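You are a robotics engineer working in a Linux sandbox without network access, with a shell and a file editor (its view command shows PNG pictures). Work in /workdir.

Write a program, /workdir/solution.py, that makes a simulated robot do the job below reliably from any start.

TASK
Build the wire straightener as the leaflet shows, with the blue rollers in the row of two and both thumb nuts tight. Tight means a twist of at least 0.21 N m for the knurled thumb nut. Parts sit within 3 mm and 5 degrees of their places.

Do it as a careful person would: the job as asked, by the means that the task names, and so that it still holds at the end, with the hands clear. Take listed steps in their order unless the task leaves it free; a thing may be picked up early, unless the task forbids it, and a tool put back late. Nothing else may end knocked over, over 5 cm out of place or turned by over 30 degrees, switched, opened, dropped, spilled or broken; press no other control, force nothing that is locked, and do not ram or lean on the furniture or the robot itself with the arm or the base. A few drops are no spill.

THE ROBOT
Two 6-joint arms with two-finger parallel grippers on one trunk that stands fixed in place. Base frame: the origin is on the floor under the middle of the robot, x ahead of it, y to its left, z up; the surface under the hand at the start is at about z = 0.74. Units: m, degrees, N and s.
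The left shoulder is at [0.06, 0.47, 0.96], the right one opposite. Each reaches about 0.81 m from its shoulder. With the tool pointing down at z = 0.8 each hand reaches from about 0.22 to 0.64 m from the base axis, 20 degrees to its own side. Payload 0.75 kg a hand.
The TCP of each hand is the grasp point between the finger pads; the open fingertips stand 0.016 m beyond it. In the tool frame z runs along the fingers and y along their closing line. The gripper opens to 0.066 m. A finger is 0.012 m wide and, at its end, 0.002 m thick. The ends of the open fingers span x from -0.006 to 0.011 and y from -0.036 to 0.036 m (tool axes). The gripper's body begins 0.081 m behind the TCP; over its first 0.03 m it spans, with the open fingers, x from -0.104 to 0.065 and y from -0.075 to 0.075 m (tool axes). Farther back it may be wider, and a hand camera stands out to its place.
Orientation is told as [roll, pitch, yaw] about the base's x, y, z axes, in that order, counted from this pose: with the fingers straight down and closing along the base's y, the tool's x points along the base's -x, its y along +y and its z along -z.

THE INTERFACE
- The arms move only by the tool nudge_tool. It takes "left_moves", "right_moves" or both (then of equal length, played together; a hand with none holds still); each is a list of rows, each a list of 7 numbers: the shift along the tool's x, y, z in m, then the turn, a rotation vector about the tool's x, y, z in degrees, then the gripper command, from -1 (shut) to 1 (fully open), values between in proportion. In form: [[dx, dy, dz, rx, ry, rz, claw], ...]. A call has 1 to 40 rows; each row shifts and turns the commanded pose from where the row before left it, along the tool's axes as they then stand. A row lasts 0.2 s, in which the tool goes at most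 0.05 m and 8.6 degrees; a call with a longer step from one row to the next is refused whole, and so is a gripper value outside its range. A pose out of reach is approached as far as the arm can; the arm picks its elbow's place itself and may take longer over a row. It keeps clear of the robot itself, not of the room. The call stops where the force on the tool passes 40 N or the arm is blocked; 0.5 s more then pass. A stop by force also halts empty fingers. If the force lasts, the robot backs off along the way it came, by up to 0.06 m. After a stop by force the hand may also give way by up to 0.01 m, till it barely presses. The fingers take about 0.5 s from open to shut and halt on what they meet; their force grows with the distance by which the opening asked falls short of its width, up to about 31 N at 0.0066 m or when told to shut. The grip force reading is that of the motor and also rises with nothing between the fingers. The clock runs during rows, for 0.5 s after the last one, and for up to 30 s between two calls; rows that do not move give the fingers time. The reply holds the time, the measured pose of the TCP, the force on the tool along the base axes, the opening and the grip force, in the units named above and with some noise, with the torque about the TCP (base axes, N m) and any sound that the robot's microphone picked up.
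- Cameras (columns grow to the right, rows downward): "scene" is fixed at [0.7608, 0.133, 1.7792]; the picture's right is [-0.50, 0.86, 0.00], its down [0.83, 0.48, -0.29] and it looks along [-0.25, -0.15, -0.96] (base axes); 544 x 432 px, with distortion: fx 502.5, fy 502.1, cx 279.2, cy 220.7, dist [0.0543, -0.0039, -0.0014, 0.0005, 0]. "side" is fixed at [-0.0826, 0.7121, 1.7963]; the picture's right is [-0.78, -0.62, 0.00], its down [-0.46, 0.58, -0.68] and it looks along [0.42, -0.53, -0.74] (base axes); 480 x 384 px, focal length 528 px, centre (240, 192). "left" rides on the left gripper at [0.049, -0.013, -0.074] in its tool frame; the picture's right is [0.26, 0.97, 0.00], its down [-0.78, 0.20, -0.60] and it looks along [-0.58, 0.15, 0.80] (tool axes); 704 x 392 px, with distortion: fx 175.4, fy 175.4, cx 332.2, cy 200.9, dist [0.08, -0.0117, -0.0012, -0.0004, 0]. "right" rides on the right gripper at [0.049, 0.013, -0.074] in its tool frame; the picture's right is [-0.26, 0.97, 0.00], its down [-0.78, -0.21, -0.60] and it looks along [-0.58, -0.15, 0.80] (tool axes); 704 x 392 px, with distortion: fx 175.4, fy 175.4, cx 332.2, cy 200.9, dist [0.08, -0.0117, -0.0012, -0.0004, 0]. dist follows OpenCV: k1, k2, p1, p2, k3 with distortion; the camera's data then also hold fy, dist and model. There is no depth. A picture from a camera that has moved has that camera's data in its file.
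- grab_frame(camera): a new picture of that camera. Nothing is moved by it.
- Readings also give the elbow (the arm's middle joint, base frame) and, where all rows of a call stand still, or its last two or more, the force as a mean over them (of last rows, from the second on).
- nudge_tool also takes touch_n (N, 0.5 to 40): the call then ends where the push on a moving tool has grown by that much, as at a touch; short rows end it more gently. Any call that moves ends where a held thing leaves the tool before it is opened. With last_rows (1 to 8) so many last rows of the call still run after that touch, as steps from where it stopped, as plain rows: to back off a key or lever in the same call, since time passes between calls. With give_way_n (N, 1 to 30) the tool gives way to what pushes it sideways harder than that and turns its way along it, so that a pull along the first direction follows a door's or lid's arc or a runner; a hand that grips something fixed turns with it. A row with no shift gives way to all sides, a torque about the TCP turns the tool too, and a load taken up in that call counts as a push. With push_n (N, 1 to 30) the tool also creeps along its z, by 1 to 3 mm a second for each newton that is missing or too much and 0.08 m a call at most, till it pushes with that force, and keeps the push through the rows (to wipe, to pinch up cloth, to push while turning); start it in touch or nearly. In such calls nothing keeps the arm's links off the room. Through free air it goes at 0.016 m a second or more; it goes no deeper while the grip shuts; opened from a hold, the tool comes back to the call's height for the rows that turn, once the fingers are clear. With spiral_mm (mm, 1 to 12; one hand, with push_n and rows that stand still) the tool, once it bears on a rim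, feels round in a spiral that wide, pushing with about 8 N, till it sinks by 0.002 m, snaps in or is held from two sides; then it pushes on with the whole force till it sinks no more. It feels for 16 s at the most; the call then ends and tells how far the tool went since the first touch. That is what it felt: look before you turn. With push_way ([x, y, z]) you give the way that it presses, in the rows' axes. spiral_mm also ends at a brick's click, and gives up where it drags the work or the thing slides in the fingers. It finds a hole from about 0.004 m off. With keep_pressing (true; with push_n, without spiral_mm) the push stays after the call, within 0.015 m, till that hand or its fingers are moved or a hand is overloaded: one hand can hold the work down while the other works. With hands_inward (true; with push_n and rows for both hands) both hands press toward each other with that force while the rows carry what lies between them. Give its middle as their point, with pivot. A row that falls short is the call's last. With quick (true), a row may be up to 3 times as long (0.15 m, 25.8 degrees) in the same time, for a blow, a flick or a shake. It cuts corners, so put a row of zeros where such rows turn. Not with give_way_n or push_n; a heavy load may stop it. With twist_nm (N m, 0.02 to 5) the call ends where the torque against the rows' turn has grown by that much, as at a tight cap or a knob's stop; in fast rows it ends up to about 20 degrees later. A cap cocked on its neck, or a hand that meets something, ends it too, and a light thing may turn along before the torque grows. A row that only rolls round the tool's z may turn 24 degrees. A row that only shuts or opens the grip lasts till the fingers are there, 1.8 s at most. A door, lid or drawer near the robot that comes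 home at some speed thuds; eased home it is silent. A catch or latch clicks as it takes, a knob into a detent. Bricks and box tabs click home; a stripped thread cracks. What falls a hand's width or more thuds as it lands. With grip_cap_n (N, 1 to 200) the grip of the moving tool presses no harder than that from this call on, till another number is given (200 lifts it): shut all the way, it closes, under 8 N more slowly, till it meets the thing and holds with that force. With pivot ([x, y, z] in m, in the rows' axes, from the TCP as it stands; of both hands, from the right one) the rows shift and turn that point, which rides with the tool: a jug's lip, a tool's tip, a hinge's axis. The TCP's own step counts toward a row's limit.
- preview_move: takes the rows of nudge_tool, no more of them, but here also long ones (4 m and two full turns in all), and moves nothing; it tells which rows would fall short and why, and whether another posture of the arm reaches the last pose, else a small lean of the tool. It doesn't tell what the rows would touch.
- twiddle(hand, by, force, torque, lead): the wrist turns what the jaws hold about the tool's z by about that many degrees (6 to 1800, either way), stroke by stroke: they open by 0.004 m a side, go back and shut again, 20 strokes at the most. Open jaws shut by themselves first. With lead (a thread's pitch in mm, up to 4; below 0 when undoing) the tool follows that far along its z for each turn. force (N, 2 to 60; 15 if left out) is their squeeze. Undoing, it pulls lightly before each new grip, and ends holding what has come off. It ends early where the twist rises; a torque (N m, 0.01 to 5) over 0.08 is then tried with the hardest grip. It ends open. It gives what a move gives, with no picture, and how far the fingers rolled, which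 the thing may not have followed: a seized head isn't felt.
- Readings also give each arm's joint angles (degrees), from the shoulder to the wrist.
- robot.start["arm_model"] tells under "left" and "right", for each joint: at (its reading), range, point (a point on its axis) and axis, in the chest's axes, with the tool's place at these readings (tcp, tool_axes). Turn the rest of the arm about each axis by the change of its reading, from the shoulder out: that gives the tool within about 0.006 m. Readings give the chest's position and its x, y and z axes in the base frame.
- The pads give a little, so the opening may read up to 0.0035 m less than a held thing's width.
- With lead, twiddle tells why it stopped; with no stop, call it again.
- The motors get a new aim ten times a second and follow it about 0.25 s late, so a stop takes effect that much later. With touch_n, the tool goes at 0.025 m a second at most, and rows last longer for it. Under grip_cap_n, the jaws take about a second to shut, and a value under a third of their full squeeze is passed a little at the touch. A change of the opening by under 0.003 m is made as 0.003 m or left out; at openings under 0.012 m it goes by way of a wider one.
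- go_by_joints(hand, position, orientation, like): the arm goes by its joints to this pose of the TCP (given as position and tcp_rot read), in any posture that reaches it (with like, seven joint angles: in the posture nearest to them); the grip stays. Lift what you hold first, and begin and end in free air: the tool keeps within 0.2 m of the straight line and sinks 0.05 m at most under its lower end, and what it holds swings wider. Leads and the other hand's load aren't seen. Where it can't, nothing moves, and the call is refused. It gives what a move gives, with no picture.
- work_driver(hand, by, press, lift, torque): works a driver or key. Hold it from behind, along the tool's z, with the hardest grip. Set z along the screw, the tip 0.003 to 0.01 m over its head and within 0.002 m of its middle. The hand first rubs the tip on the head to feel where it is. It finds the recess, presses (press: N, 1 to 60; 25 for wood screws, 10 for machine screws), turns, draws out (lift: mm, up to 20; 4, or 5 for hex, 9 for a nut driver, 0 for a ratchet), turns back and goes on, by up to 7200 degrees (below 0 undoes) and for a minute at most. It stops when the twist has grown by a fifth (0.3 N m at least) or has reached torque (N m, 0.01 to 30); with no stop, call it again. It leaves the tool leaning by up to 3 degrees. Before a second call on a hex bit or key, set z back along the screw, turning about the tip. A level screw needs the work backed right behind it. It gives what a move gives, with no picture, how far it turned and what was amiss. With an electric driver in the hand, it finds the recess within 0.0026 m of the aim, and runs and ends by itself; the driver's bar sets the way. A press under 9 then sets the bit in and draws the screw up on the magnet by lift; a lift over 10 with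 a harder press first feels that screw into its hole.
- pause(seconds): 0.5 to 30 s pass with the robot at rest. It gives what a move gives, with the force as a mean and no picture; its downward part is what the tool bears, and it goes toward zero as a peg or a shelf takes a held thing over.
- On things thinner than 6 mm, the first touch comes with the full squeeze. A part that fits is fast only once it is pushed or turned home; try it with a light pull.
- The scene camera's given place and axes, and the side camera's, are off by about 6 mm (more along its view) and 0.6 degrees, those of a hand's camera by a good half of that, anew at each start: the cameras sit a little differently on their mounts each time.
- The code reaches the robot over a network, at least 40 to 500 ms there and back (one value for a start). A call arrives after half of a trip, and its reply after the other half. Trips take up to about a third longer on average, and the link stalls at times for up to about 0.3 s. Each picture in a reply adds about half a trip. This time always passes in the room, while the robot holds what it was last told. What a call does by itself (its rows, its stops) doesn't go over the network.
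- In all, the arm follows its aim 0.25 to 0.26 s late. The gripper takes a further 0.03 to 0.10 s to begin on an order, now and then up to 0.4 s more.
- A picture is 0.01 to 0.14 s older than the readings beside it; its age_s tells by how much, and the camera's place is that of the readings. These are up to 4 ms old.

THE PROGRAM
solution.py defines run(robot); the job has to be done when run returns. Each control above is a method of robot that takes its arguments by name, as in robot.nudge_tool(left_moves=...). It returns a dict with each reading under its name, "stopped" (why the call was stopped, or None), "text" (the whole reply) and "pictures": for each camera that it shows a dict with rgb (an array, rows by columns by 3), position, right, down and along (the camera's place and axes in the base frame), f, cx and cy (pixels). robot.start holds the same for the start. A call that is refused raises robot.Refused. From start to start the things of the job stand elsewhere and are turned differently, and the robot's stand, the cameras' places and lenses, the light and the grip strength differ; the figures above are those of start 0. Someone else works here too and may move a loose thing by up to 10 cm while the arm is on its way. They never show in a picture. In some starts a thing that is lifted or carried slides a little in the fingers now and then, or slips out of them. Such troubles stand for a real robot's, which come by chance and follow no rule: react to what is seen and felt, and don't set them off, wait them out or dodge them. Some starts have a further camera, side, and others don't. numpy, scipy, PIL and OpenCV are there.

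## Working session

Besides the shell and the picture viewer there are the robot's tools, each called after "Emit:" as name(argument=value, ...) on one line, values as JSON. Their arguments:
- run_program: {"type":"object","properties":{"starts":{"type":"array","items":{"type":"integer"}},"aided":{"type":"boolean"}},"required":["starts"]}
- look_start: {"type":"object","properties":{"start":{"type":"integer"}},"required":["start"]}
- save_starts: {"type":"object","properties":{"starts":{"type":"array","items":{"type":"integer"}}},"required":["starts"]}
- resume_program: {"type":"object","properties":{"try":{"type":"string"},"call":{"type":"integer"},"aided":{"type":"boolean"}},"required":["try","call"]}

Start 0 reads:
time_s: 0.0
left_position: [0.3323, 0.1193, 1.0142]
left_tcp_rot: [1.0, 0.8, -0.2]
left_wrist_force: [-0.3, -0.6, 0.0]
left_torque: [0.02, 0.03, 0.01]
left_finger_gap: 0.066
left_grip_force: 0.1
left_joint angles: [52.1, 17.9, 0.0, 74.6, 0.0, 88.8, 51.8]
left_elbow: [0.1509, 0.3521, 1.2269]
right_position: [0.3937, -0.202, 0.9998]
right_tcp_rot: [-0.8, 0.9, 0.2]
right_wrist_force: [0.1, 0.8, -0.3]
right_torque: [-0.01, -0.01, 0.0]
right_finger_gap: 0.066
right_grip_force: 0.0
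right_joint angles: [38.8, 14.8, 0.0, 82.0, 0.0, 84.4, 38.6]
right_elbow: [0.1651, -0.386, 1.2351]
chest position: [-0.0, 0.0001, 0.9601]
chest axes: [[1.0, 0.0, 0.0], [0.0, 1.0, 0.0], [0.0, 0.0, 1.0]]
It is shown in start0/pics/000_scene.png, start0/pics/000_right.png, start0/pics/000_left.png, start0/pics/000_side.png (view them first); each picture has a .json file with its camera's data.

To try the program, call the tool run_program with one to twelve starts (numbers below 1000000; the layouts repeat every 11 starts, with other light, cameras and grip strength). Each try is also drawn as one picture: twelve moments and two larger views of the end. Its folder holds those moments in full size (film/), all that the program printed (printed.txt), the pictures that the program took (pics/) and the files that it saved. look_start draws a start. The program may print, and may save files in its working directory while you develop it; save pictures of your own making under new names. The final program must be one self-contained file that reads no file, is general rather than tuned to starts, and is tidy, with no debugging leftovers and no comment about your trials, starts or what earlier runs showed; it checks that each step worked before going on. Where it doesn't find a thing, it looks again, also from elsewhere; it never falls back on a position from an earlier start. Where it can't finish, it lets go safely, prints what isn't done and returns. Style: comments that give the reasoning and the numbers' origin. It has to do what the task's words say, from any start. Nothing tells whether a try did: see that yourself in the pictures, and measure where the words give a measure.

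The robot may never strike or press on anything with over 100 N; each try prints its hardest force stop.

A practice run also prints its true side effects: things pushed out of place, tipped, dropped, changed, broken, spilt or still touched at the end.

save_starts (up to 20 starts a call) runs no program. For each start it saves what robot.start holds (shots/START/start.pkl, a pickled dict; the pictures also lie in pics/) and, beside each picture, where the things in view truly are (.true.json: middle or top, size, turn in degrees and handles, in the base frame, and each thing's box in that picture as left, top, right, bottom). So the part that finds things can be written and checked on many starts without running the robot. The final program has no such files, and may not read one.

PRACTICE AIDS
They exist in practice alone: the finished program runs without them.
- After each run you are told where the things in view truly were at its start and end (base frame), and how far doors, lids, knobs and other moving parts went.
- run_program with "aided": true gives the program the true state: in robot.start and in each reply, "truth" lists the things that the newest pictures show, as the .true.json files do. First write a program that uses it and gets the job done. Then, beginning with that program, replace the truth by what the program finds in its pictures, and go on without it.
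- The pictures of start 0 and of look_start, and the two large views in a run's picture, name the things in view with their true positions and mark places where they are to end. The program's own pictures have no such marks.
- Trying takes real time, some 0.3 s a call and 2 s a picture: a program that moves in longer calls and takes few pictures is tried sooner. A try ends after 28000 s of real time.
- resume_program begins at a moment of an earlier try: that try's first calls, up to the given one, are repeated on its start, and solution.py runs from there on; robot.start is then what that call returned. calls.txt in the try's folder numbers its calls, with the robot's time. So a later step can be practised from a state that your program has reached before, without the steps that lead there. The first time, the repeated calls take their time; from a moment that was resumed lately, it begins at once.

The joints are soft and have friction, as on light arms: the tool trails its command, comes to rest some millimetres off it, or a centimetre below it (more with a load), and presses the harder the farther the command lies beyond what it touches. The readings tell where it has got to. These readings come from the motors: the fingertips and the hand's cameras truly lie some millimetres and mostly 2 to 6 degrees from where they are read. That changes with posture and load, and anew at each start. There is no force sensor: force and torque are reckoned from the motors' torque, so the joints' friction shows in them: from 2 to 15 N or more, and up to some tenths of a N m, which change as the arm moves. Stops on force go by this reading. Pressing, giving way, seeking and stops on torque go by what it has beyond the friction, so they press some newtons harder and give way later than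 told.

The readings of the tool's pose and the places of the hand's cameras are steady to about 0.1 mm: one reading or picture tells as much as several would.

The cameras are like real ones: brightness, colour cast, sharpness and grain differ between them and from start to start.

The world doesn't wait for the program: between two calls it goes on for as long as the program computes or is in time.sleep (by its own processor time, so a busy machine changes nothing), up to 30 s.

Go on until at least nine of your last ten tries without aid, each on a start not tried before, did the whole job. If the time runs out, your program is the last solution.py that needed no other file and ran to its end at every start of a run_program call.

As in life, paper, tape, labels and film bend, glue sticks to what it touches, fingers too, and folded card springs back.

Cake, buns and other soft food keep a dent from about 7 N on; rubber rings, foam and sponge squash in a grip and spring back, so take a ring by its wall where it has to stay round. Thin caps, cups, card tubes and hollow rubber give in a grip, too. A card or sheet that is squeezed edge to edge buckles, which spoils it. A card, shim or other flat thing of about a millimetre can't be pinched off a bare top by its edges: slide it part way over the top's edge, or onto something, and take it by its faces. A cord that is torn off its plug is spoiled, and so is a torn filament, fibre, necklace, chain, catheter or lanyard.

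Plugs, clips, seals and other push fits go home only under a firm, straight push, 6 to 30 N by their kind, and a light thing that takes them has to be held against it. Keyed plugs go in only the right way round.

```bash
cd /workdir; ls -laR . | head -50; cat start0/pics/*.json; nproc; free -g; python3 -V; pip list 2>/dev/null
```

```text
.:
total 16
drwxr-xr-x  4 agent agent 4096 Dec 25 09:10 .
drwxr-xr-x 22 root  root  4096 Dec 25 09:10 ..
drwxr-xr-x  2 agent agent 4096 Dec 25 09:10 pics
drwxr-xr-x  3 agent agent 4096 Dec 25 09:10 start0

./pics:
total 8
drwxr-xr-x 2 agent agent 4096 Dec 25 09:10 .
drwxr-xr-x 4 agent agent 4096 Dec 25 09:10 ..

./start0:
total 12
drwxr-xr-x 3 agent agent 4096 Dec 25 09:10 .
drwxr-xr-x 4 agent agent 4096 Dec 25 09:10 ..
drwxr-xr-x 2 agent agent 4096 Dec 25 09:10 pics

./start0/pics:
total 1440
drwxr-xr-x 2 agent agent   4096 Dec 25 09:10 .
drwxr-xr-x 3 agent agent   4096 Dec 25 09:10 ..
-rw-r--r-- 1 agent agent    276 Jan  1  1970 000_left.json
-rw-r--r-- 1 agent agent 442728 Jan  1  1970 000_left.png
-rw-r--r-- 1 agent agent    277 Jan  1  1970 000_right.json
-rw-r--r-- 1 agent agent 353058 Jan  1  1970 000_right.png
-rw-r--r-- 1 agent agent    276 Jan  1  1970 000_scene.json
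-rw-r--r-- 1 agent agent 342322 Jan  1  1970 000_scene.png
-rw-r--r-- 1 agent agent    199 Jan  1  1970 000_side.json
-rw-r--r-- 1 agent agent 302584 Jan  1  1970 000_side.png
{"position": [0.2851, 0.1054, 1.0883], "right": [-0.2531, 0.9672, 0.0213], "down": [0.7846, 0.1923, 0.5894], "along": [0.5659, 0.1659, -0.8076], "f": 175.4, "cx": 332.2, "cy": 200.9, "fy": 175.4, "dist": [0.08, -0.0117, -0.0012, -0.0004, 0], "model": "radial", "age_s": 0.102}{"position": [0.3466, -0.1881, 1.0737], "right": [0.251, 0.9679, -0.0169], "down": [0.786, -0.1936, 0.5871], "along": [0.5649, -0.1607, -0.8093], "f": 175.4, "cx": 332.2, "cy": 200.9, "fy": 175.4, "dist": [0.08, -0.0117, -0.0012, -0.0004, 0], "model": "radial", "age_s": 0.113}{"position": [0.7608, 0.133, 1.7792], "right": [-0.5022, 0.8647, 0.0], "down": [0.8275, 0.4806, -0.2904], "along": [-0.2511, -0.1458, -0.9569], "f": 502.5, "cx": 279.2, "cy": 220.7, "fy": 502.1, "dist": [0.0543, -0.0039, -0.0014, 0.0005, 0], "model": "radial", "age_s": 0.126}{"position": [-0.0826, 0.7121, 1.7963], "right": [-0.7815, -0.6239, 0.0], "down": [-0.4602, 0.5765, -0.6752], "along": [0.4212, -0.5276, -0.7377], "f": 527.5, "cx": 240.0, "cy": 192.0, "age_s": 0.12}2
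               total        used        free      shared  buff/cache   available
Mem:               3           0           3           0           0           3
Swap:              0           0           0
Python 3.13.15
```

View /workdir/start0/pics/000_scene.png

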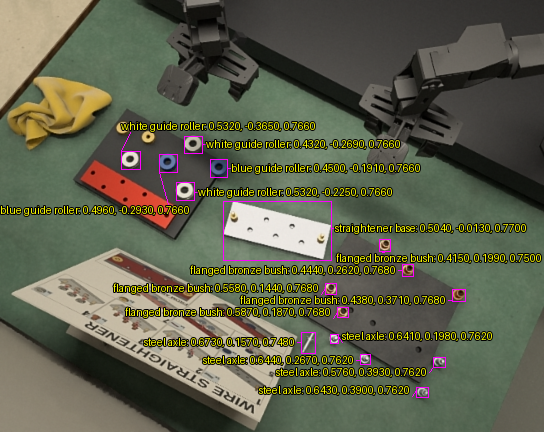

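View /workdir/start0/pics/000_right.png

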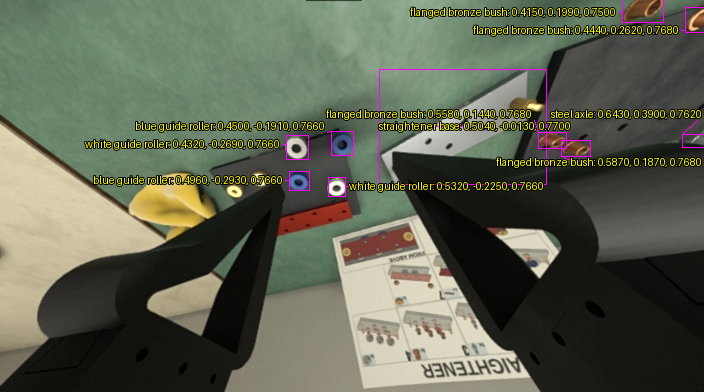

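View /workdir/start0/pics/000_left.png

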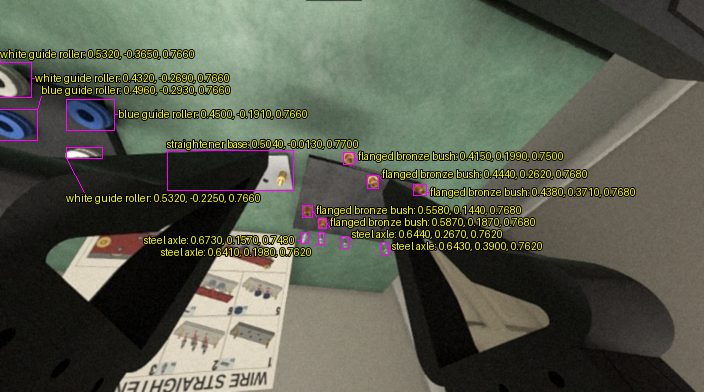

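View /workdir/start0/pics/000_side.png

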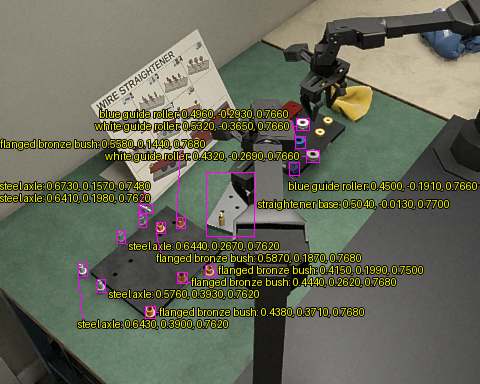

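Emit:
save_starts(starts=[0,1,2,3,4,5,6,7,8,9,10])

```text
shots/0: start.pkl, pics/000_scene.true.json, pics/000_right.true.json, pics/000_left.true.json, pics/000_side.true.json
shots/1: start.pkl, pics/000_scene.true.json, pics/000_right.true.json, pics/000_left.true.json, pics/000_side.true.json
shots/2: start.pkl, pics/000_scene.true.json, pics/000_right.true.json, pics/000_left.true.json, pics/000_side.true.json
shots/3: start.pkl, pics/000_scene.true.json, pics/000_right.true.json, pics/000_left.true.json, pics/000_side.true.json
shots/4: start.pkl, pics/000_scene.true.json, pics/000_right.true.json, pics/000_left.true.json, pics/000_side.true.json
shots/5: start.pkl, pics/000_scene.true.json, pics/000_right.true.json, pics/000_left.true.json, pics/000_side.true.json
shots/6: start.pkl, pics/000_scene.true.json, pics/000_right.true.json, pics/000_left.true.json, pics/000_side.true.json
shots/7: start.pkl, pics/000_scene.true.json, pics/000_right.true.json, pics/000_left.true.json, pics/000_side.true.json
shots/8: start.pkl, pics/000_scene.true.json, pics/000_right.true.json, pics/000_left.true.json, pics/000_side.true.json
shots/9: start.pkl, pics/000_scene.true.json, pics/000_right.true.json, pics/000_left.true.json, pics/000_side.true.json
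shots/10: start.pkl, pics/000_scene.true.json, pics/000_right.true.json, pics/000_left.true.json, pics/000_side.true.json
```

```bash
cd /workdir; mkdir -p v; python3 -c "
import pickle,cv2,numpy as np
for i in range(11):
    s=pickle.load(open(f'shots/{i}/start.pkl','rb'))
    print(i,list(s['pictures']),s['left_position'],s['right_position'],s['chest position'],s['pictures']['scene']['position'],s['pictures']['scene']['rgb'].shape)
    cv2.imwrite(f'v/scene{i}.png',cv2.resize(s['pictures']['scene']['rgb'][...,::-1],None,fx=2.5,fy=2.5,interpolation=cv2.INTER_CUBIC))
ims=[pickle.load(open(f'shots/{i}/start.pkl','rb'))['pictures']['scene']['rgb'][...,::-1] for i in range(11)]
ims.append(ims[0]*0)
cv2.imwrite('v/all.png',np.vstack([np.hstack(ims[i*3:i*3+3]) for i in range(4)]))
"
```

```text
0 ['scene', 'right', 'left', 'side'] [0.3323, 0.1193, 1.0142] [0.3937, -0.202, 0.9998] [-0.0, 0.0001, 0.9601] [0.7608 0.133  1.7792] (432, 544, 3)
1 ['scene', 'right', 'left', 'side'] [0.3283, 0.1319, 1.0114] [0.323, -0.1427, 1.0212] [0.0001, 0.0001, 0.9599] [0.0398 0.0636 2.1406] (432, 544, 3)
2 ['scene', 'right', 'left', 'side'] [0.3196, 0.1515, 1.0202] [0.335, -0.1094, 1.0376] [-0.0, 0.0001, 0.9599] [0.2682 0.2031 1.833 ] (432, 544, 3)
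3 ['scene', 'right', 'left', 'side'] [0.3423, 0.6987, 1.0573] [0.3694, -0.1944, 1.0205] [-0.0001, -0.0, 0.9599] [0.7377 0.0436 1.9466] (432, 544, 3)
4 ['scene', 'right', 'left', 'side'] [0.3752, 0.2371, 1.063] [0.3445, -0.0728, 0.9916] [-0.0, 0.0, 0.9602] [ 7.2470e-01 -4.0000e-04  1.8417e+00] (432, 544, 3)
5 ['scene', 'right', 'left', 'side'] [0.3507, 0.6839, 0.967] [0.3486, -0.2297, 1.0008] [-0.0001, -0.0002, 0.9599] [0.5303 0.2243 1.994 ] (432, 544, 3)
6 ['scene', 'right', 'left', 'side'] [0.2615, 0.1248, 1.0688] [0.3285, -0.1287, 0.9843] [-0.0001, 0.0002, 0.9601] [0.1655 0.2267 1.8097] (432, 544, 3)
7 ['scene', 'right', 'left', 'side'] [0.2803, 0.0735, 1.0438] [0.3584, -0.215, 1.0577] [0.0001, -0.0, 0.9599] [0.591  0.1465 1.8439] (432, 544, 3)
8 ['scene', 'right', 'left', 'side'] [0.3427, 0.0869, 1.0292] [0.3131, -0.1645, 1.0531] [-0.0001, 0.0003, 0.9601] [0.2337 0.1733 1.8271] (432, 544, 3)
9 ['scene', 'right', 'left', 'side'] [0.4647, 0.3171, 1.0019] [0.2753, -0.0868, 1.0704] [-0.0001, 0.0003, 0.96] [ 0.279  -0.0304  1.8598] (432, 544, 3)
10 ['scene', 'right', 'left', 'side'] [0.3404, 0.0929, 1.009] [0.3154, -0.1602, 1.0722] [-0.0001, 0.0001, 0.96] [0.5277 0.0256 1.8648] (432, 544, 3)
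```

View /workdir/v/scene0.png

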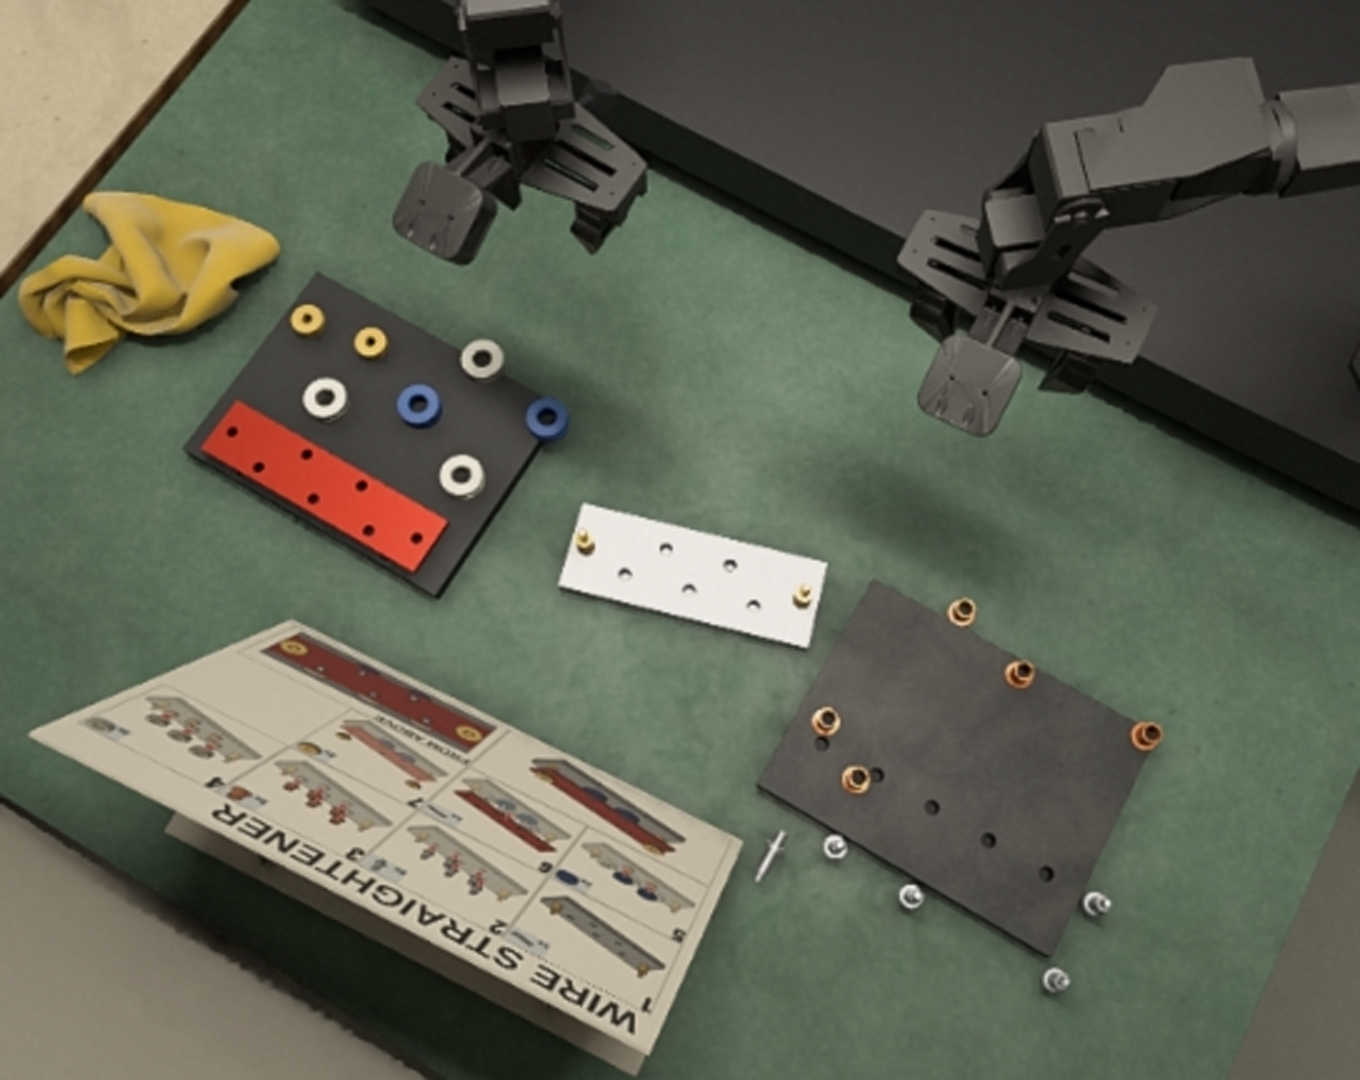

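View /workdir/v/all.png

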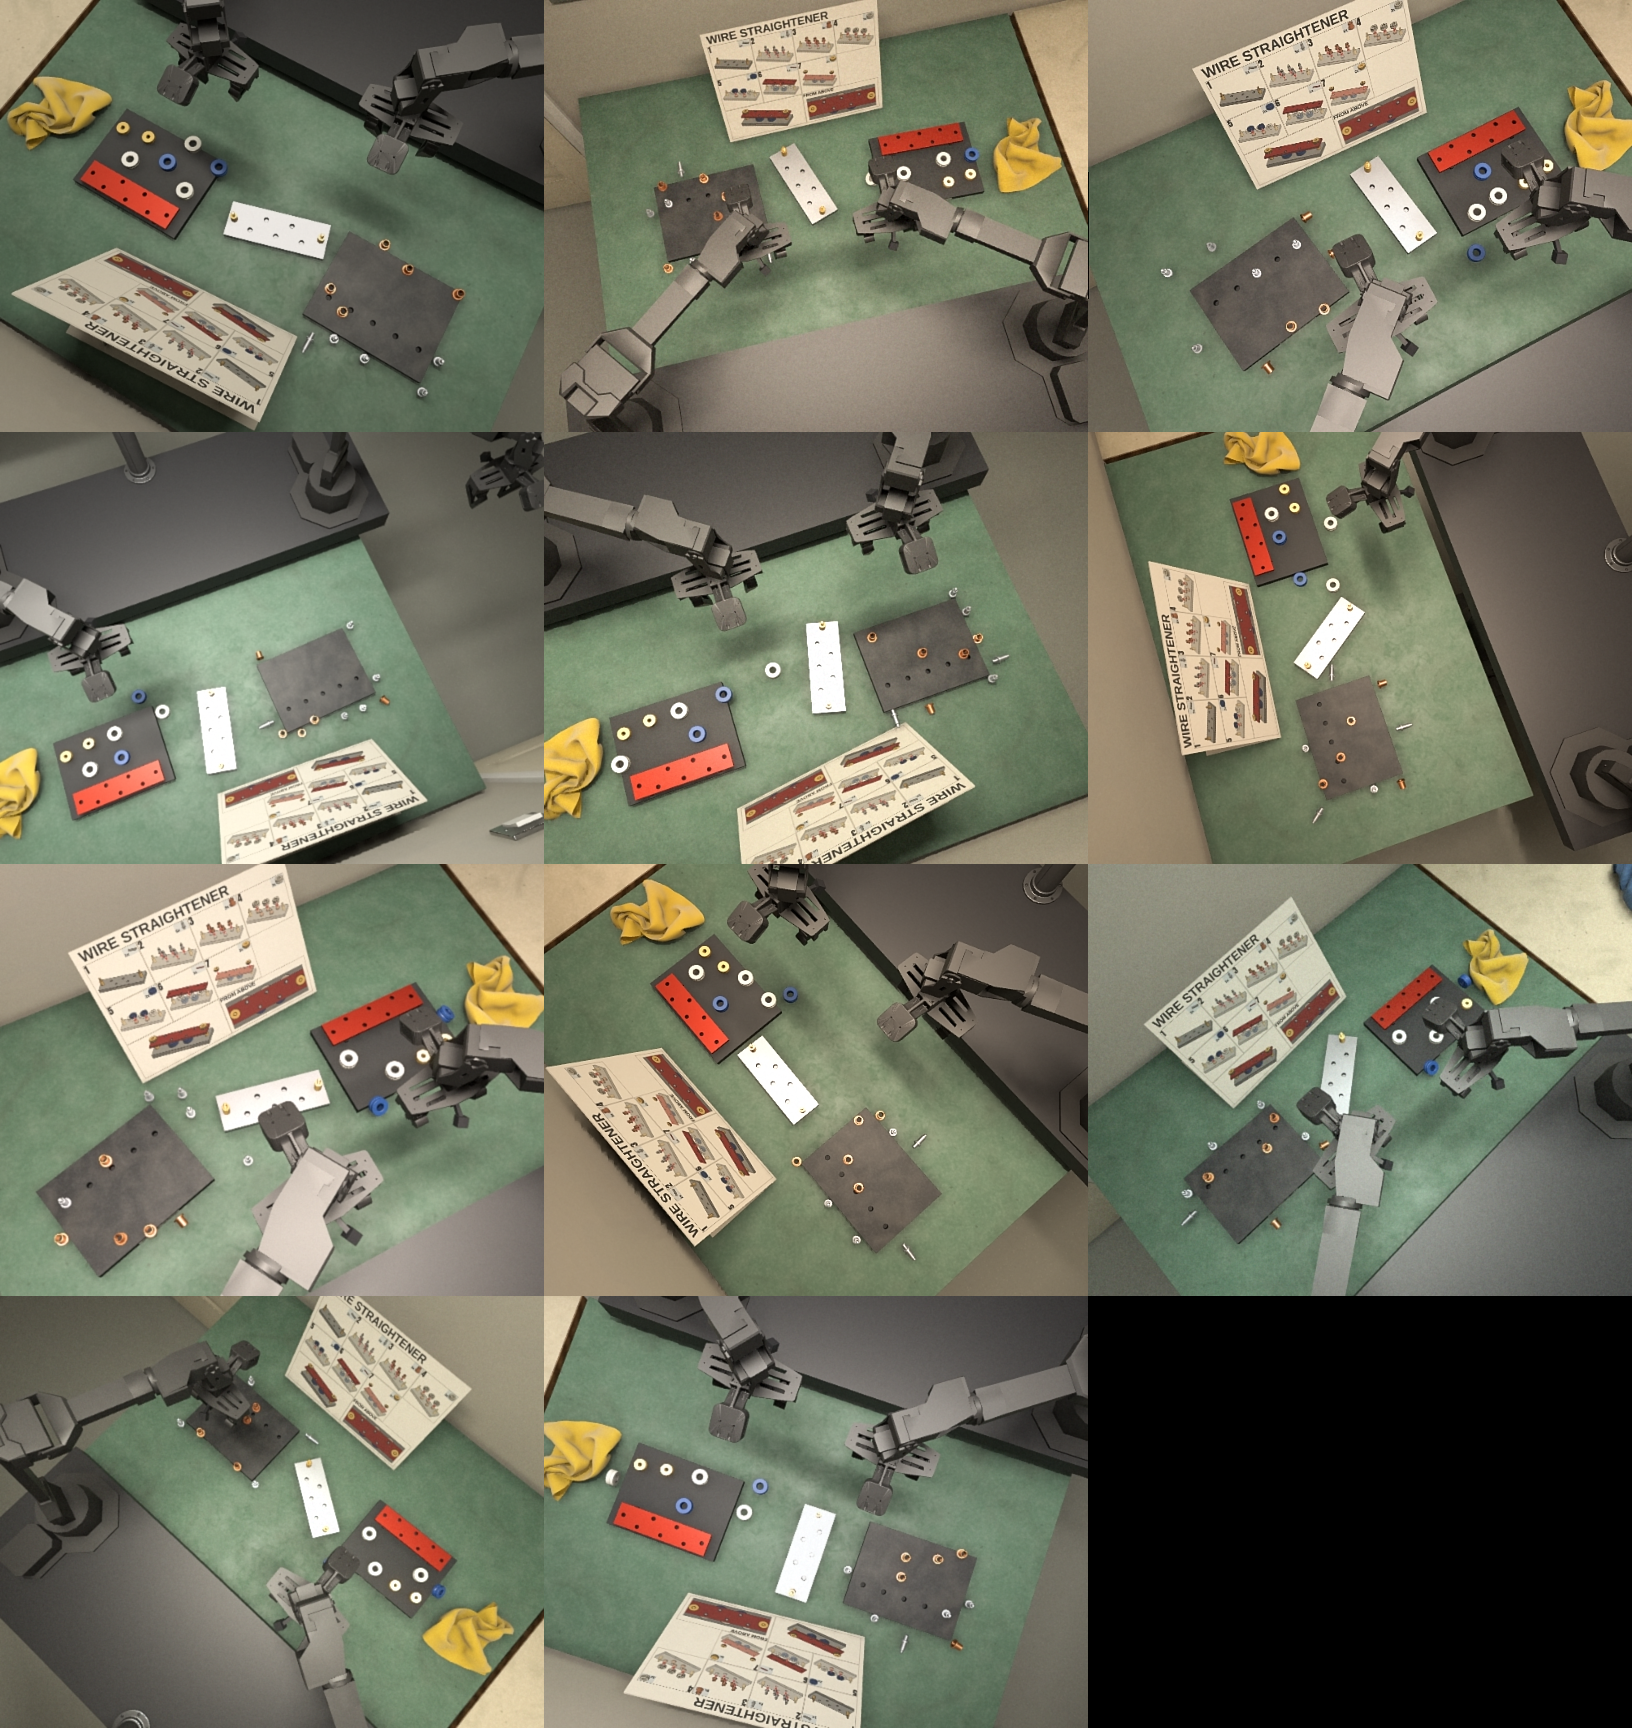

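```bash
cd /workdir; python3 -c "
import pickle,cv2,numpy as np,json
s=pickle.load(open(f'shots/6/start.pkl','rb'))
im=s['pictures']['scene']['rgb'][...,::-1]
src=np.float32([[68,90],[290,-5],[315,125],[143,217]])
M=cv2.getPerspectiveTransform(src,np.float32([[0,0],[1400,0],[1400,1000],[0,1000]]))
cv2.imwrite('v/leaf.png',cv2.warpPerspective(im,M,(1400,1000),flags=cv2.INTER_CUBIC))
for i in range(11):
    print('---',i)
    th={}
    for c in ['scene','left','right','side']:
        for t in json.load(open(f'shots/{i}/pics/000_{c}.true.json'))['things']:
            th[(t['name'],tuple(t['centre']))]=t
    for k in sorted(th):
        t=th[k];print(t['name'],t['centre'],t['size'],t['yaw'],t['tilt'],t['foot_top_z'],{a:b for a,b in t.items() if a not in ('name','centre','size','yaw','tilt','foot_top_z','box')})
"
```

```text
--- 0
blue guide roller [0.45, -0.191, 0.766] [0.036, 0.036, 0.016] 46.0 0 [0.758, 0.774] {}
blue guide roller [0.496, -0.293, 0.766] [0.036, 0.036, 0.016] -153.0 0 [0.758, 0.774] {}
flanged bronze bush [0.415, 0.199, 0.75] [0.022, 0.022, 0.02] -53.0 0 [0.74, 0.76] {}
flanged bronze bush [0.438, 0.371, 0.768] [0.022, 0.022, 0.02] 150.0 0 [0.758, 0.778] {}
flanged bronze bush [0.444, 0.262, 0.768] [0.022, 0.022, 0.02] 22.0 0 [0.758, 0.778] {}
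flanged bronze bush [0.558, 0.144, 0.768] [0.022, 0.022, 0.02] 68.0 0 [0.758, 0.778] {}
flanged bronze bush [0.587, 0.187, 0.768] [0.022, 0.022, 0.02] 121.0 0 [0.758, 0.778] {}
steel axle [0.576, 0.393, 0.762] [0.018, 0.018, 0.045] -8.0 0 [0.74, 0.785] {}
steel axle [0.641, 0.198, 0.762] [0.018, 0.018, 0.045] 25.0 0 [0.74, 0.785] {}
steel axle [0.643, 0.39, 0.762] [0.018, 0.018, 0.045] 133.0 0 [0.74, 0.785] {}
steel axle [0.644, 0.267, 0.762] [0.018, 0.018, 0.045] -125.0 0 [0.74, 0.785] {}
steel axle [0.673, 0.157, 0.748] [0.018, 0.018, 0.045] 78.0 99 [0.732, 0.763] {}
straightener base [0.504, -0.013, 0.77] [0.216, 0.076, 0.06] -74.0 0 [0.74, 0.799] {}
white guide roller [0.432, -0.269, 0.766] [0.036, 0.036, 0.016] -94.0 0 [0.758, 0.774] {}
white guide roller [0.532, -0.365, 0.766] [0.036, 0.036, 0.016] 53.0 0 [0.758, 0.774] {}
white guide roller [0.532, -0.225, 0.766] [0.036, 0.036, 0.016] 158.0 0 [0.758, 0.774] {}
--- 1
blue guide roller [0.463, -0.201, 0.766] [0.036, 0.036, 0.016] -78.0 0 [0.758, 0.774] {}
blue guide roller [0.534, -0.448, 0.766] [0.036, 0.036, 0.016] -166.0 0 [0.758, 0.774] {}
flanged bronze bush [0.417, 0.368, 0.75] [0.022, 0.022, 0.02] 154.0 0 [0.74, 0.76] {}
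flanged bronze bush [0.519, 0.222, 0.768] [0.022, 0.022, 0.02] -121.0 0 [0.758, 0.778] {}
flanged bronze bush [0.565, 0.194, 0.768] [0.022, 0.022, 0.02] -43.0 0 [0.758, 0.778] {}
flanged bronze bush [0.626, 0.24, 0.768] [0.022, 0.022, 0.02] -30.0 0 [0.758, 0.778] {}
flanged bronze bush [0.628, 0.347, 0.768] [0.022, 0.022, 0.02] 102.0 0 [0.758, 0.778] {}
steel axle [0.395, 0.118, 0.748] [0.018, 0.018, 0.045] -126.0 99 [0.734, 0.762] {}
steel axle [0.417, 0.303, 0.762] [0.018, 0.018, 0.045] -10.0 0 [0.74, 0.785] {}
steel axle [0.565, 0.388, 0.762] [0.018, 0.018, 0.045] -100.0 0 [0.74, 0.785] {}
steel axle [0.578, 0.338, 0.768] [0.018, 0.018, 0.045] -178.0 0 [0.746, 0.791] {}
steel axle [0.672, 0.297, 0.748] [0.018, 0.018, 0.045] -101.0 99 [0.732, 0.763] {}
straightener base [0.56, -0.006, 0.77] [0.216, 0.076, 0.06] 19.0 0 [0.74, 0.799] {}
white guide roller [0.523, -0.263, 0.766] [0.036, 0.036, 0.016] 97.0 0 [0.758, 0.774] {}
white guide roller [0.531, -0.185, 0.757] [0.036, 0.036, 0.016] -175.0 39 [0.738, 0.777] {}
white guide roller [0.539, -0.373, 0.766] [0.036, 0.036, 0.016] 51.0 0 [0.758, 0.774] {}
--- 2
blue guide roller [0.381, -0.102, 0.748] [0.036, 0.036, 0.016] -162.0 0 [0.74, 0.756] {}
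blue guide roller [0.529, -0.198, 0.766] [0.036, 0.036, 0.016] -74.0 0 [0.758, 0.774] {}
flanged bronze bush [0.365, 0.383, 0.749] [0.022, 0.022, 0.02] -78.0 100 [0.735, 0.764] {}
flanged bronze bush [0.417, 0.308, 0.768] [0.022, 0.022, 0.02] -58.0 0 [0.758, 0.778] {}
flanged bronze bush [0.418, 0.234, 0.768] [0.022, 0.022, 0.02] 157.0 0 [0.758, 0.778] {}
flanged bronze bush [0.518, 0.164, 0.749] [0.022, 0.022, 0.02] -175.0 100 [0.733, 0.766] {}
flanged bronze bush [0.615, 0.183, 0.749] [0.022, 0.022, 0.02] -166.0 100 [0.733, 0.766] {}
steel axle [0.463, 0.492, 0.762] [0.018, 0.018, 0.045] -84.0 0 [0.74, 0.785] {}
steel axle [0.548, 0.326, 0.768] [0.018, 0.018, 0.045] -18.0 0 [0.746, 0.791] {}
steel axle [0.565, 0.228, 0.768] [0.018, 0.018, 0.045] 139.0 0 [0.746, 0.791] {}
steel axle [0.633, 0.491, 0.762] [0.018, 0.018, 0.045] -171.0 0 [0.74, 0.785] {}
steel axle [0.643, 0.389, 0.762] [0.018, 0.018, 0.045] 93.0 0 [0.74, 0.785] {}
straightener base [0.556, 0.005, 0.77] [0.216, 0.076, 0.06] 8.0 0 [0.74, 0.799] {}
white guide roller [0.454, -0.141, 0.766] [0.036, 0.036, 0.016] -62.0 0 [0.758, 0.774] {}
white guide roller [0.465, -0.199, 0.766] [0.036, 0.036, 0.016] 174.0 0 [0.758, 0.774] {}
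white guide roller [0.53, -0.268, 0.766] [0.036, 0.036, 0.016] 53.0 0 [0.758, 0.774] {}
--- 3
blue guide roller [0.393, -0.215, 0.748] [0.036, 0.036, 0.016] 26.0 0 [0.74, 0.756] {}
blue guide roller [0.532, -0.295, 0.766] [0.036, 0.036, 0.016] -75.0 0 [0.758, 0.774] {}
flanged bronze bush [0.404, 0.124, 0.75] [0.022, 0.022, 0.02] 103.0 100 [0.733, 0.766] {}
flanged bronze bush [0.624, 0.195, 0.768] [0.022, 0.022, 0.02] 2.0 0 [0.758, 0.778] {}
flanged bronze bush [0.625, 0.105, 0.75] [0.022, 0.022, 0.02] 175.0 0 [0.74, 0.76] {}
flanged bronze bush [0.642, 0.152, 0.75] [0.022, 0.022, 0.02] -165.0 0 [0.74, 0.76] {}
flanged bronze bush [0.644, 0.39, 0.749] [0.022, 0.022, 0.02] -52.0 100 [0.733, 0.766] {}
steel axle [0.418, 0.389, 0.762] [0.018, 0.018, 0.045] 94.0 0 [0.74, 0.785] {}
steel axle [0.58, 0.394, 0.762] [0.018, 0.018, 0.045] 7.0 0 [0.74, 0.785] {}
steel axle [0.588, 0.073, 0.748] [0.018, 0.018, 0.045] 8.0 99 [0.732, 0.763] {}
steel axle [0.641, 0.327, 0.762] [0.018, 0.018, 0.045] 41.0 0 [0.74, 0.785] {}
steel axle [0.643, 0.273, 0.762] [0.018, 0.018, 0.045] 102.0 0 [0.74, 0.785] {}
straightener base [0.552, -0.052, 0.77] [0.216, 0.076, 0.06] 168.0 0 [0.74, 0.799] {}
white guide roller [0.455, -0.169, 0.748] [0.036, 0.036, 0.016] -11.0 0 [0.74, 0.756] {}
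white guide roller [0.468, -0.295, 0.766] [0.036, 0.036, 0.016] 173.0 0 [0.758, 0.774] {}
white guide roller [0.531, -0.375, 0.766] [0.036, 0.036, 0.016] 27.0 0 [0.758, 0.774] {}
--- 4
blue guide roller [0.472, -0.161, 0.766] [0.036, 0.036, 0.016] 67.0 0 [0.758, 0.774] {}
blue guide roller [0.538, -0.241, 0.766] [0.036, 0.036, 0.016] -30.0 0 [0.758, 0.774] {}
flanged bronze bush [0.457, 0.206, 0.768] [0.022, 0.022, 0.02] 151.0 0 [0.758, 0.778] {}
flanged bronze bush [0.531, 0.303, 0.768] [0.022, 0.022, 0.02] -65.0 0 [0.758, 0.778] {}
flanged bronze bush [0.539, 0.444, 0.75] [0.022, 0.022, 0.02] 37.0 0 [0.74, 0.76] {}
flanged bronze bush [0.565, 0.392, 0.768] [0.022, 0.022, 0.02] 109.0 0 [0.758, 0.778] {}
flanged bronze bush [0.657, 0.274, 0.75] [0.022, 0.022, 0.02] -90.0 100 [0.734, 0.765] {}
steel axle [0.417, 0.431, 0.762] [0.018, 0.018, 0.045] -63.0 0 [0.74, 0.785] {}
steel axle [0.47, 0.442, 0.762] [0.018, 0.018, 0.045] 143.0 0 [0.74, 0.785] {}
steel axle [0.602, 0.473, 0.748] [0.018, 0.018, 0.045] 146.0 99 [0.734, 0.762] {}
steel axle [0.64, 0.432, 0.762] [0.018, 0.018, 0.045] 125.0 0 [0.74, 0.785] {}
steel axle [0.652, 0.19, 0.751] [0.018, 0.018, 0.045] 75.0 75 [0.733, 0.769] {}
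straightener base [0.484, 0.08, 0.77] [0.216, 0.076, 0.06] 165.0 0 [0.74, 0.799] {}
white guide roller [0.451, -0.039, 0.748] [0.036, 0.036, 0.016] -45.0 0 [0.74, 0.756] {}
white guide roller [0.474, -0.265, 0.766] [0.036, 0.036, 0.016] 172.0 0 [0.758, 0.774] {}
white guide roller [0.544, -0.414, 0.766] [0.036, 0.036, 0.016] -88.0 0 [0.758, 0.774] {}
--- 5
blue guide roller [0.571, -0.237, 0.748] [0.036, 0.036, 0.016] 47.0 0 [0.74, 0.756] {}
blue guide roller [0.588, -0.361, 0.766] [0.036, 0.036, 0.016] -75.0 0 [0.758, 0.774] {}
flanged bronze bush [0.454, 0.101, 0.749] [0.022, 0.022, 0.02] 43.0 100 [0.735, 0.764] {}
flanged bronze bush [0.491, 0.355, 0.749] [0.022, 0.022, 0.02] 6.0 100 [0.733, 0.766] {}
flanged bronze bush [0.561, 0.166, 0.768] [0.022, 0.022, 0.02] 6.0 0 [0.758, 0.778] {}
flanged bronze bush [0.614, 0.243, 0.768] [0.022, 0.022, 0.02] 74.0 0 [0.758, 0.778] {}
flanged bronze bush [0.676, 0.29, 0.768] [0.022, 0.022, 0.02] 39.0 0 [0.758, 0.778] {}
steel axle [0.438, 0.224, 0.748] [0.018, 0.018, 0.045] 52.0 99 [0.734, 0.762] {}
steel axle [0.56, 0.343, 0.762] [0.018, 0.018, 0.045] 64.0 0 [0.74, 0.785] {}
steel axle [0.57, 0.031, 0.748] [0.018, 0.018, 0.045] 149.0 99 [0.732, 0.763] {}
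steel axle [0.693, 0.194, 0.762] [0.018, 0.018, 0.045] -112.0 0 [0.74, 0.785] {}
steel axle [0.713, 0.358, 0.748] [0.018, 0.018, 0.045] -88.0 99 [0.734, 0.762] {}
straightener base [0.546, -0.059, 0.77] [0.216, 0.076, 0.06] 36.0 0 [0.74, 0.799] {}
white guide roller [0.444, -0.362, 0.748] [0.036, 0.036, 0.016] 117.0 180 [0.74, 0.756] {}
white guide roller [0.493, -0.193, 0.748] [0.036, 0.036, 0.016] -78.0 0 [0.74, 0.756] {}
white guide roller [0.588, -0.431, 0.766] [0.036, 0.036, 0.016] 53.0 0 [0.758, 0.774] {}
--- 6
blue guide roller [0.419, -0.13, 0.758] [0.036, 0.036, 0.016] -55.0 47 [0.734, 0.782] {}
blue guide roller [0.534, -0.363, 0.757] [0.036, 0.036, 0.016] 81.0 39 [0.739, 0.776] {}
flanged bronze bush [0.392, 0.306, 0.749] [0.022, 0.022, 0.02] 153.0 100 [0.735, 0.764] {}
flanged bronze bush [0.4, 0.362, 0.768] [0.022, 0.022, 0.02] 140.0 0 [0.758, 0.778] {}
flanged bronze bush [0.411, 0.413, 0.768] [0.022, 0.022, 0.02] 74.0 0 [0.758, 0.778] {}
flanged bronze bush [0.463, 0.511, 0.75] [0.022, 0.022, 0.02] -4.0 0 [0.74, 0.76] {}
flanged bronze bush [0.557, 0.388, 0.768] [0.022, 0.022, 0.02] -13.0 0 [0.758, 0.778] {}
steel axle [0.437, 0.148, 0.762] [0.018, 0.018, 0.045] -125.0 0 [0.74, 0.785] {}
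steel axle [0.517, 0.479, 0.768] [0.018, 0.018, 0.045] -165.0 0 [0.746, 0.791] {}
steel axle [0.575, 0.207, 0.762] [0.018, 0.018, 0.045] 151.0 0 [0.74, 0.785] {}
steel axle [0.62, 0.206, 0.762] [0.018, 0.018, 0.045] 19.0 0 [0.74, 0.785] {}
steel axle [0.644, 0.267, 0.762] [0.018, 0.018, 0.045] -144.0 0 [0.74, 0.785] {}
straightener base [0.527, 0.05, 0.77] [0.216, 0.076, 0.06] 79.0 0 [0.74, 0.799] {}
white guide roller [0.43, -0.363, 0.758] [0.036, 0.036, 0.016] 6.0 40 [0.738, 0.777] {}
white guide roller [0.468, -0.195, 0.766] [0.036, 0.036, 0.016] 173.0 0 [0.758, 0.774] {}
white guide roller [0.532, -0.125, 0.766] [0.036, 0.036, 0.016] 158.0 0 [0.758, 0.774] {}
--- 7
blue guide roller [0.386, -0.21, 0.748] [0.036, 0.036, 0.016] -96.0 0 [0.74, 0.756] {}
blue guide roller [0.532, -0.295, 0.766] [0.036, 0.036, 0.016] -75.0 0 [0.758, 0.774] {}
flanged bronze bush [0.415, 0.156, 0.75] [0.022, 0.022, 0.02] 147.0 0 [0.74, 0.76] {}
flanged bronze bush [0.464, 0.132, 0.768] [0.022, 0.022, 0.02] 73.0 0 [0.758, 0.778] {}
flanged bronze bush [0.542, 0.184, 0.768] [0.022, 0.022, 0.02] -18.0 0 [0.758, 0.778] {}
flanged bronze bush [0.565, 0.247, 0.768] [0.022, 0.022, 0.02] 154.0 0 [0.758, 0.778] {}
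flanged bronze bush [0.635, 0.11, 0.75] [0.022, 0.022, 0.02] 4.0 0 [0.74, 0.76] {}
steel axle [0.386, 0.261, 0.748] [0.018, 0.018, 0.045] -86.0 99 [0.734, 0.762] {}
steel axle [0.42, 0.205, 0.762] [0.018, 0.018, 0.045] -58.0 0 [0.74, 0.785] {}
steel axle [0.572, 0.427, 0.748] [0.018, 0.018, 0.045] 140.0 99 [0.734, 0.762] {}
steel axle [0.641, 0.229, 0.762] [0.018, 0.018, 0.045] -114.0 0 [0.74, 0.785] {}
steel axle [0.644, 0.33, 0.762] [0.018, 0.018, 0.045] 64.0 0 [0.74, 0.785] {}
straightener base [0.545, -0.066, 0.77] [0.216, 0.076, 0.06] -91.0 0 [0.74, 0.799] {}
white guide roller [0.438, -0.227, 0.766] [0.036, 0.036, 0.016] 5.0 0 [0.758, 0.774] {}
white guide roller [0.445, -0.306, 0.766] [0.036, 0.036, 0.016] 87.0 0 [0.758, 0.774] {}
white guide roller [0.527, -0.393, 0.766] [0.036, 0.036, 0.016] -79.0 0 [0.758, 0.774] {}
--- 8
blue guide roller [0.421, -0.237, 0.758] [0.036, 0.036, 0.016] 116.0 44 [0.735, 0.781] {}
blue guide roller [0.532, -0.484, 0.758] [0.036, 0.036, 0.016] 0.0 90 [0.734, 0.782] {}
flanged bronze bush [0.404, 0.292, 0.749] [0.022, 0.022, 0.02] -89.0 100 [0.735, 0.764] {}
flanged bronze bush [0.462, 0.092, 0.75] [0.022, 0.022, 0.02] -5.0 100 [0.733, 0.766] {}
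flanged bronze bush [0.549, 0.196, 0.768] [0.022, 0.022, 0.02] -14.0 0 [0.758, 0.778] {}
flanged bronze bush [0.59, 0.336, 0.768] [0.022, 0.022, 0.02] 7.0 0 [0.758, 0.778] {}
flanged bronze bush [0.594, 0.136, 0.768] [0.022, 0.022, 0.02] 12.0 0 [0.758, 0.778] {}
steel axle [0.509, 0.111, 0.762] [0.018, 0.018, 0.045] 144.0 0 [0.74, 0.785] {}
steel axle [0.552, 0.425, 0.748] [0.018, 0.018, 0.045] 144.0 99 [0.734, 0.762] {}
steel axle [0.595, 0.393, 0.762] [0.018, 0.018, 0.045] 174.0 0 [0.74, 0.785] {}
steel axle [0.644, 0.138, 0.762] [0.018, 0.018, 0.045] -86.0 0 [0.74, 0.785] {}
steel axle [0.644, 0.285, 0.762] [0.018, 0.018, 0.045] -46.0 0 [0.74, 0.785] {}
straightener base [0.572, -0.053, 0.77] [0.216, 0.076, 0.06] 130.0 0 [0.74, 0.799] {}
white guide roller [0.47, -0.304, 0.766] [0.036, 0.036, 0.016] 172.0 0 [0.758, 0.774] {}
white guide roller [0.533, -0.375, 0.766] [0.036, 0.036, 0.016] 52.0 0 [0.758, 0.774] {}
white guide roller [0.534, -0.235, 0.766] [0.036, 0.036, 0.016] 157.0 0 [0.758, 0.774] {}
--- 9
blue guide roller [0.403, -0.095, 0.748] [0.036, 0.036, 0.016] -94.0 0 [0.74, 0.756] {}
blue guide roller [0.543, -0.353, 0.758] [0.036, 0.036, 0.016] 1.0 46 [0.74, 0.777] {}
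flanged bronze bush [0.431, 0.276, 0.768] [0.022, 0.022, 0.02] 159.0 0 [0.758, 0.778] {}
flanged bronze bush [0.433, 0.42, 0.768] [0.022, 0.022, 0.02] -153.0 0 [0.758, 0.778] {}
flanged bronze bush [0.537, 0.464, 0.768] [0.022, 0.022, 0.02] -137.0 0 [0.758, 0.778] {}
flanged bronze bush [0.55, 0.35, 0.768] [0.022, 0.022, 0.02] 41.0 0 [0.758, 0.778] {}
flanged bronze bush [0.594, 0.355, 0.768] [0.022, 0.022, 0.02] -141.0 0 [0.758, 0.778] {}
steel axle [0.416, 0.483, 0.762] [0.018, 0.018, 0.045] 43.0 0 [0.74, 0.785] {}
steel axle [0.429, 0.205, 0.762] [0.018, 0.018, 0.045] 10.0 0 [0.74, 0.785] {}
steel axle [0.636, 0.178, 0.748] [0.018, 0.018, 0.045] -30.0 99 [0.734, 0.762] {}
steel axle [0.639, 0.49, 0.762] [0.018, 0.018, 0.045] 64.0 0 [0.74, 0.785] {}
steel axle [0.644, 0.421, 0.762] [0.018, 0.018, 0.045] 4.0 0 [0.74, 0.785] {}
straightener base [0.517, 0.054, 0.77] [0.216, 0.076, 0.06] 56.0 0 [0.74, 0.799] {}
white guide roller [0.472, -0.19, 0.766] [0.036, 0.036, 0.016] 175.0 0 [0.758, 0.774] {}
white guide roller [0.534, -0.118, 0.766] [0.036, 0.036, 0.016] 160.0 0 [0.758, 0.774] {}
white guide roller [0.541, -0.289, 0.766] [0.036, 0.036, 0.016] 159.0 0 [0.758, 0.774] {}
--- 10
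blue guide roller [0.436, -0.151, 0.748] [0.036, 0.036, 0.016] -69.0 0 [0.74, 0.756] {}
blue guide roller [0.537, -0.297, 0.766] [0.036, 0.036, 0.016] -76.0 0 [0.758, 0.774] {}
flanged bronze bush [0.433, 0.342, 0.768] [0.022, 0.022, 0.02] -169.0 0 [0.758, 0.778] {}
flanged bronze bush [0.463, 0.294, 0.768] [0.022, 0.022, 0.02] -114.0 0 [0.758, 0.778] {}
flanged bronze bush [0.483, 0.223, 0.768] [0.022, 0.022, 0.02] 7.0 0 [0.758, 0.778] {}
flanged bronze bush [0.529, 0.227, 0.768] [0.022, 0.022, 0.02] 179.0 0 [0.758, 0.778] {}
flanged bronze bush [0.636, 0.399, 0.749] [0.022, 0.022, 0.02] -16.0 100 [0.735, 0.764] {}
steel axle [0.537, 0.395, 0.762] [0.018, 0.018, 0.045] -23.0 0 [0.74, 0.785] {}
steel axle [0.554, 0.106, 0.762] [0.018, 0.018, 0.045] -74.0 0 [0.74, 0.785] {}
steel axle [0.575, 0.35, 0.768] [0.018, 0.018, 0.045] -180.0 0 [0.746, 0.791] {}
steel axle [0.639, 0.2, 0.762] [0.018, 0.018, 0.045] 116.0 0 [0.74, 0.785] {}
steel axle [0.672, 0.284, 0.748] [0.018, 0.018, 0.045] -90.0 99 [0.734, 0.762] {}
straightener base [0.548, 0.001, 0.77] [0.216, 0.076, 0.06] 0.0 0 [0.74, 0.799] {}
white guide roller [0.462, -0.285, 0.766] [0.036, 0.036, 0.016] 5.0 0 [0.758, 0.774] {}
white guide roller [0.506, -0.165, 0.748] [0.036, 0.036, 0.016] -143.0 0 [0.74, 0.756] {}
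white guide roller [0.529, -0.475, 0.758] [0.036, 0.036, 0.016] -178.0 90 [0.733, 0.783] {}
```

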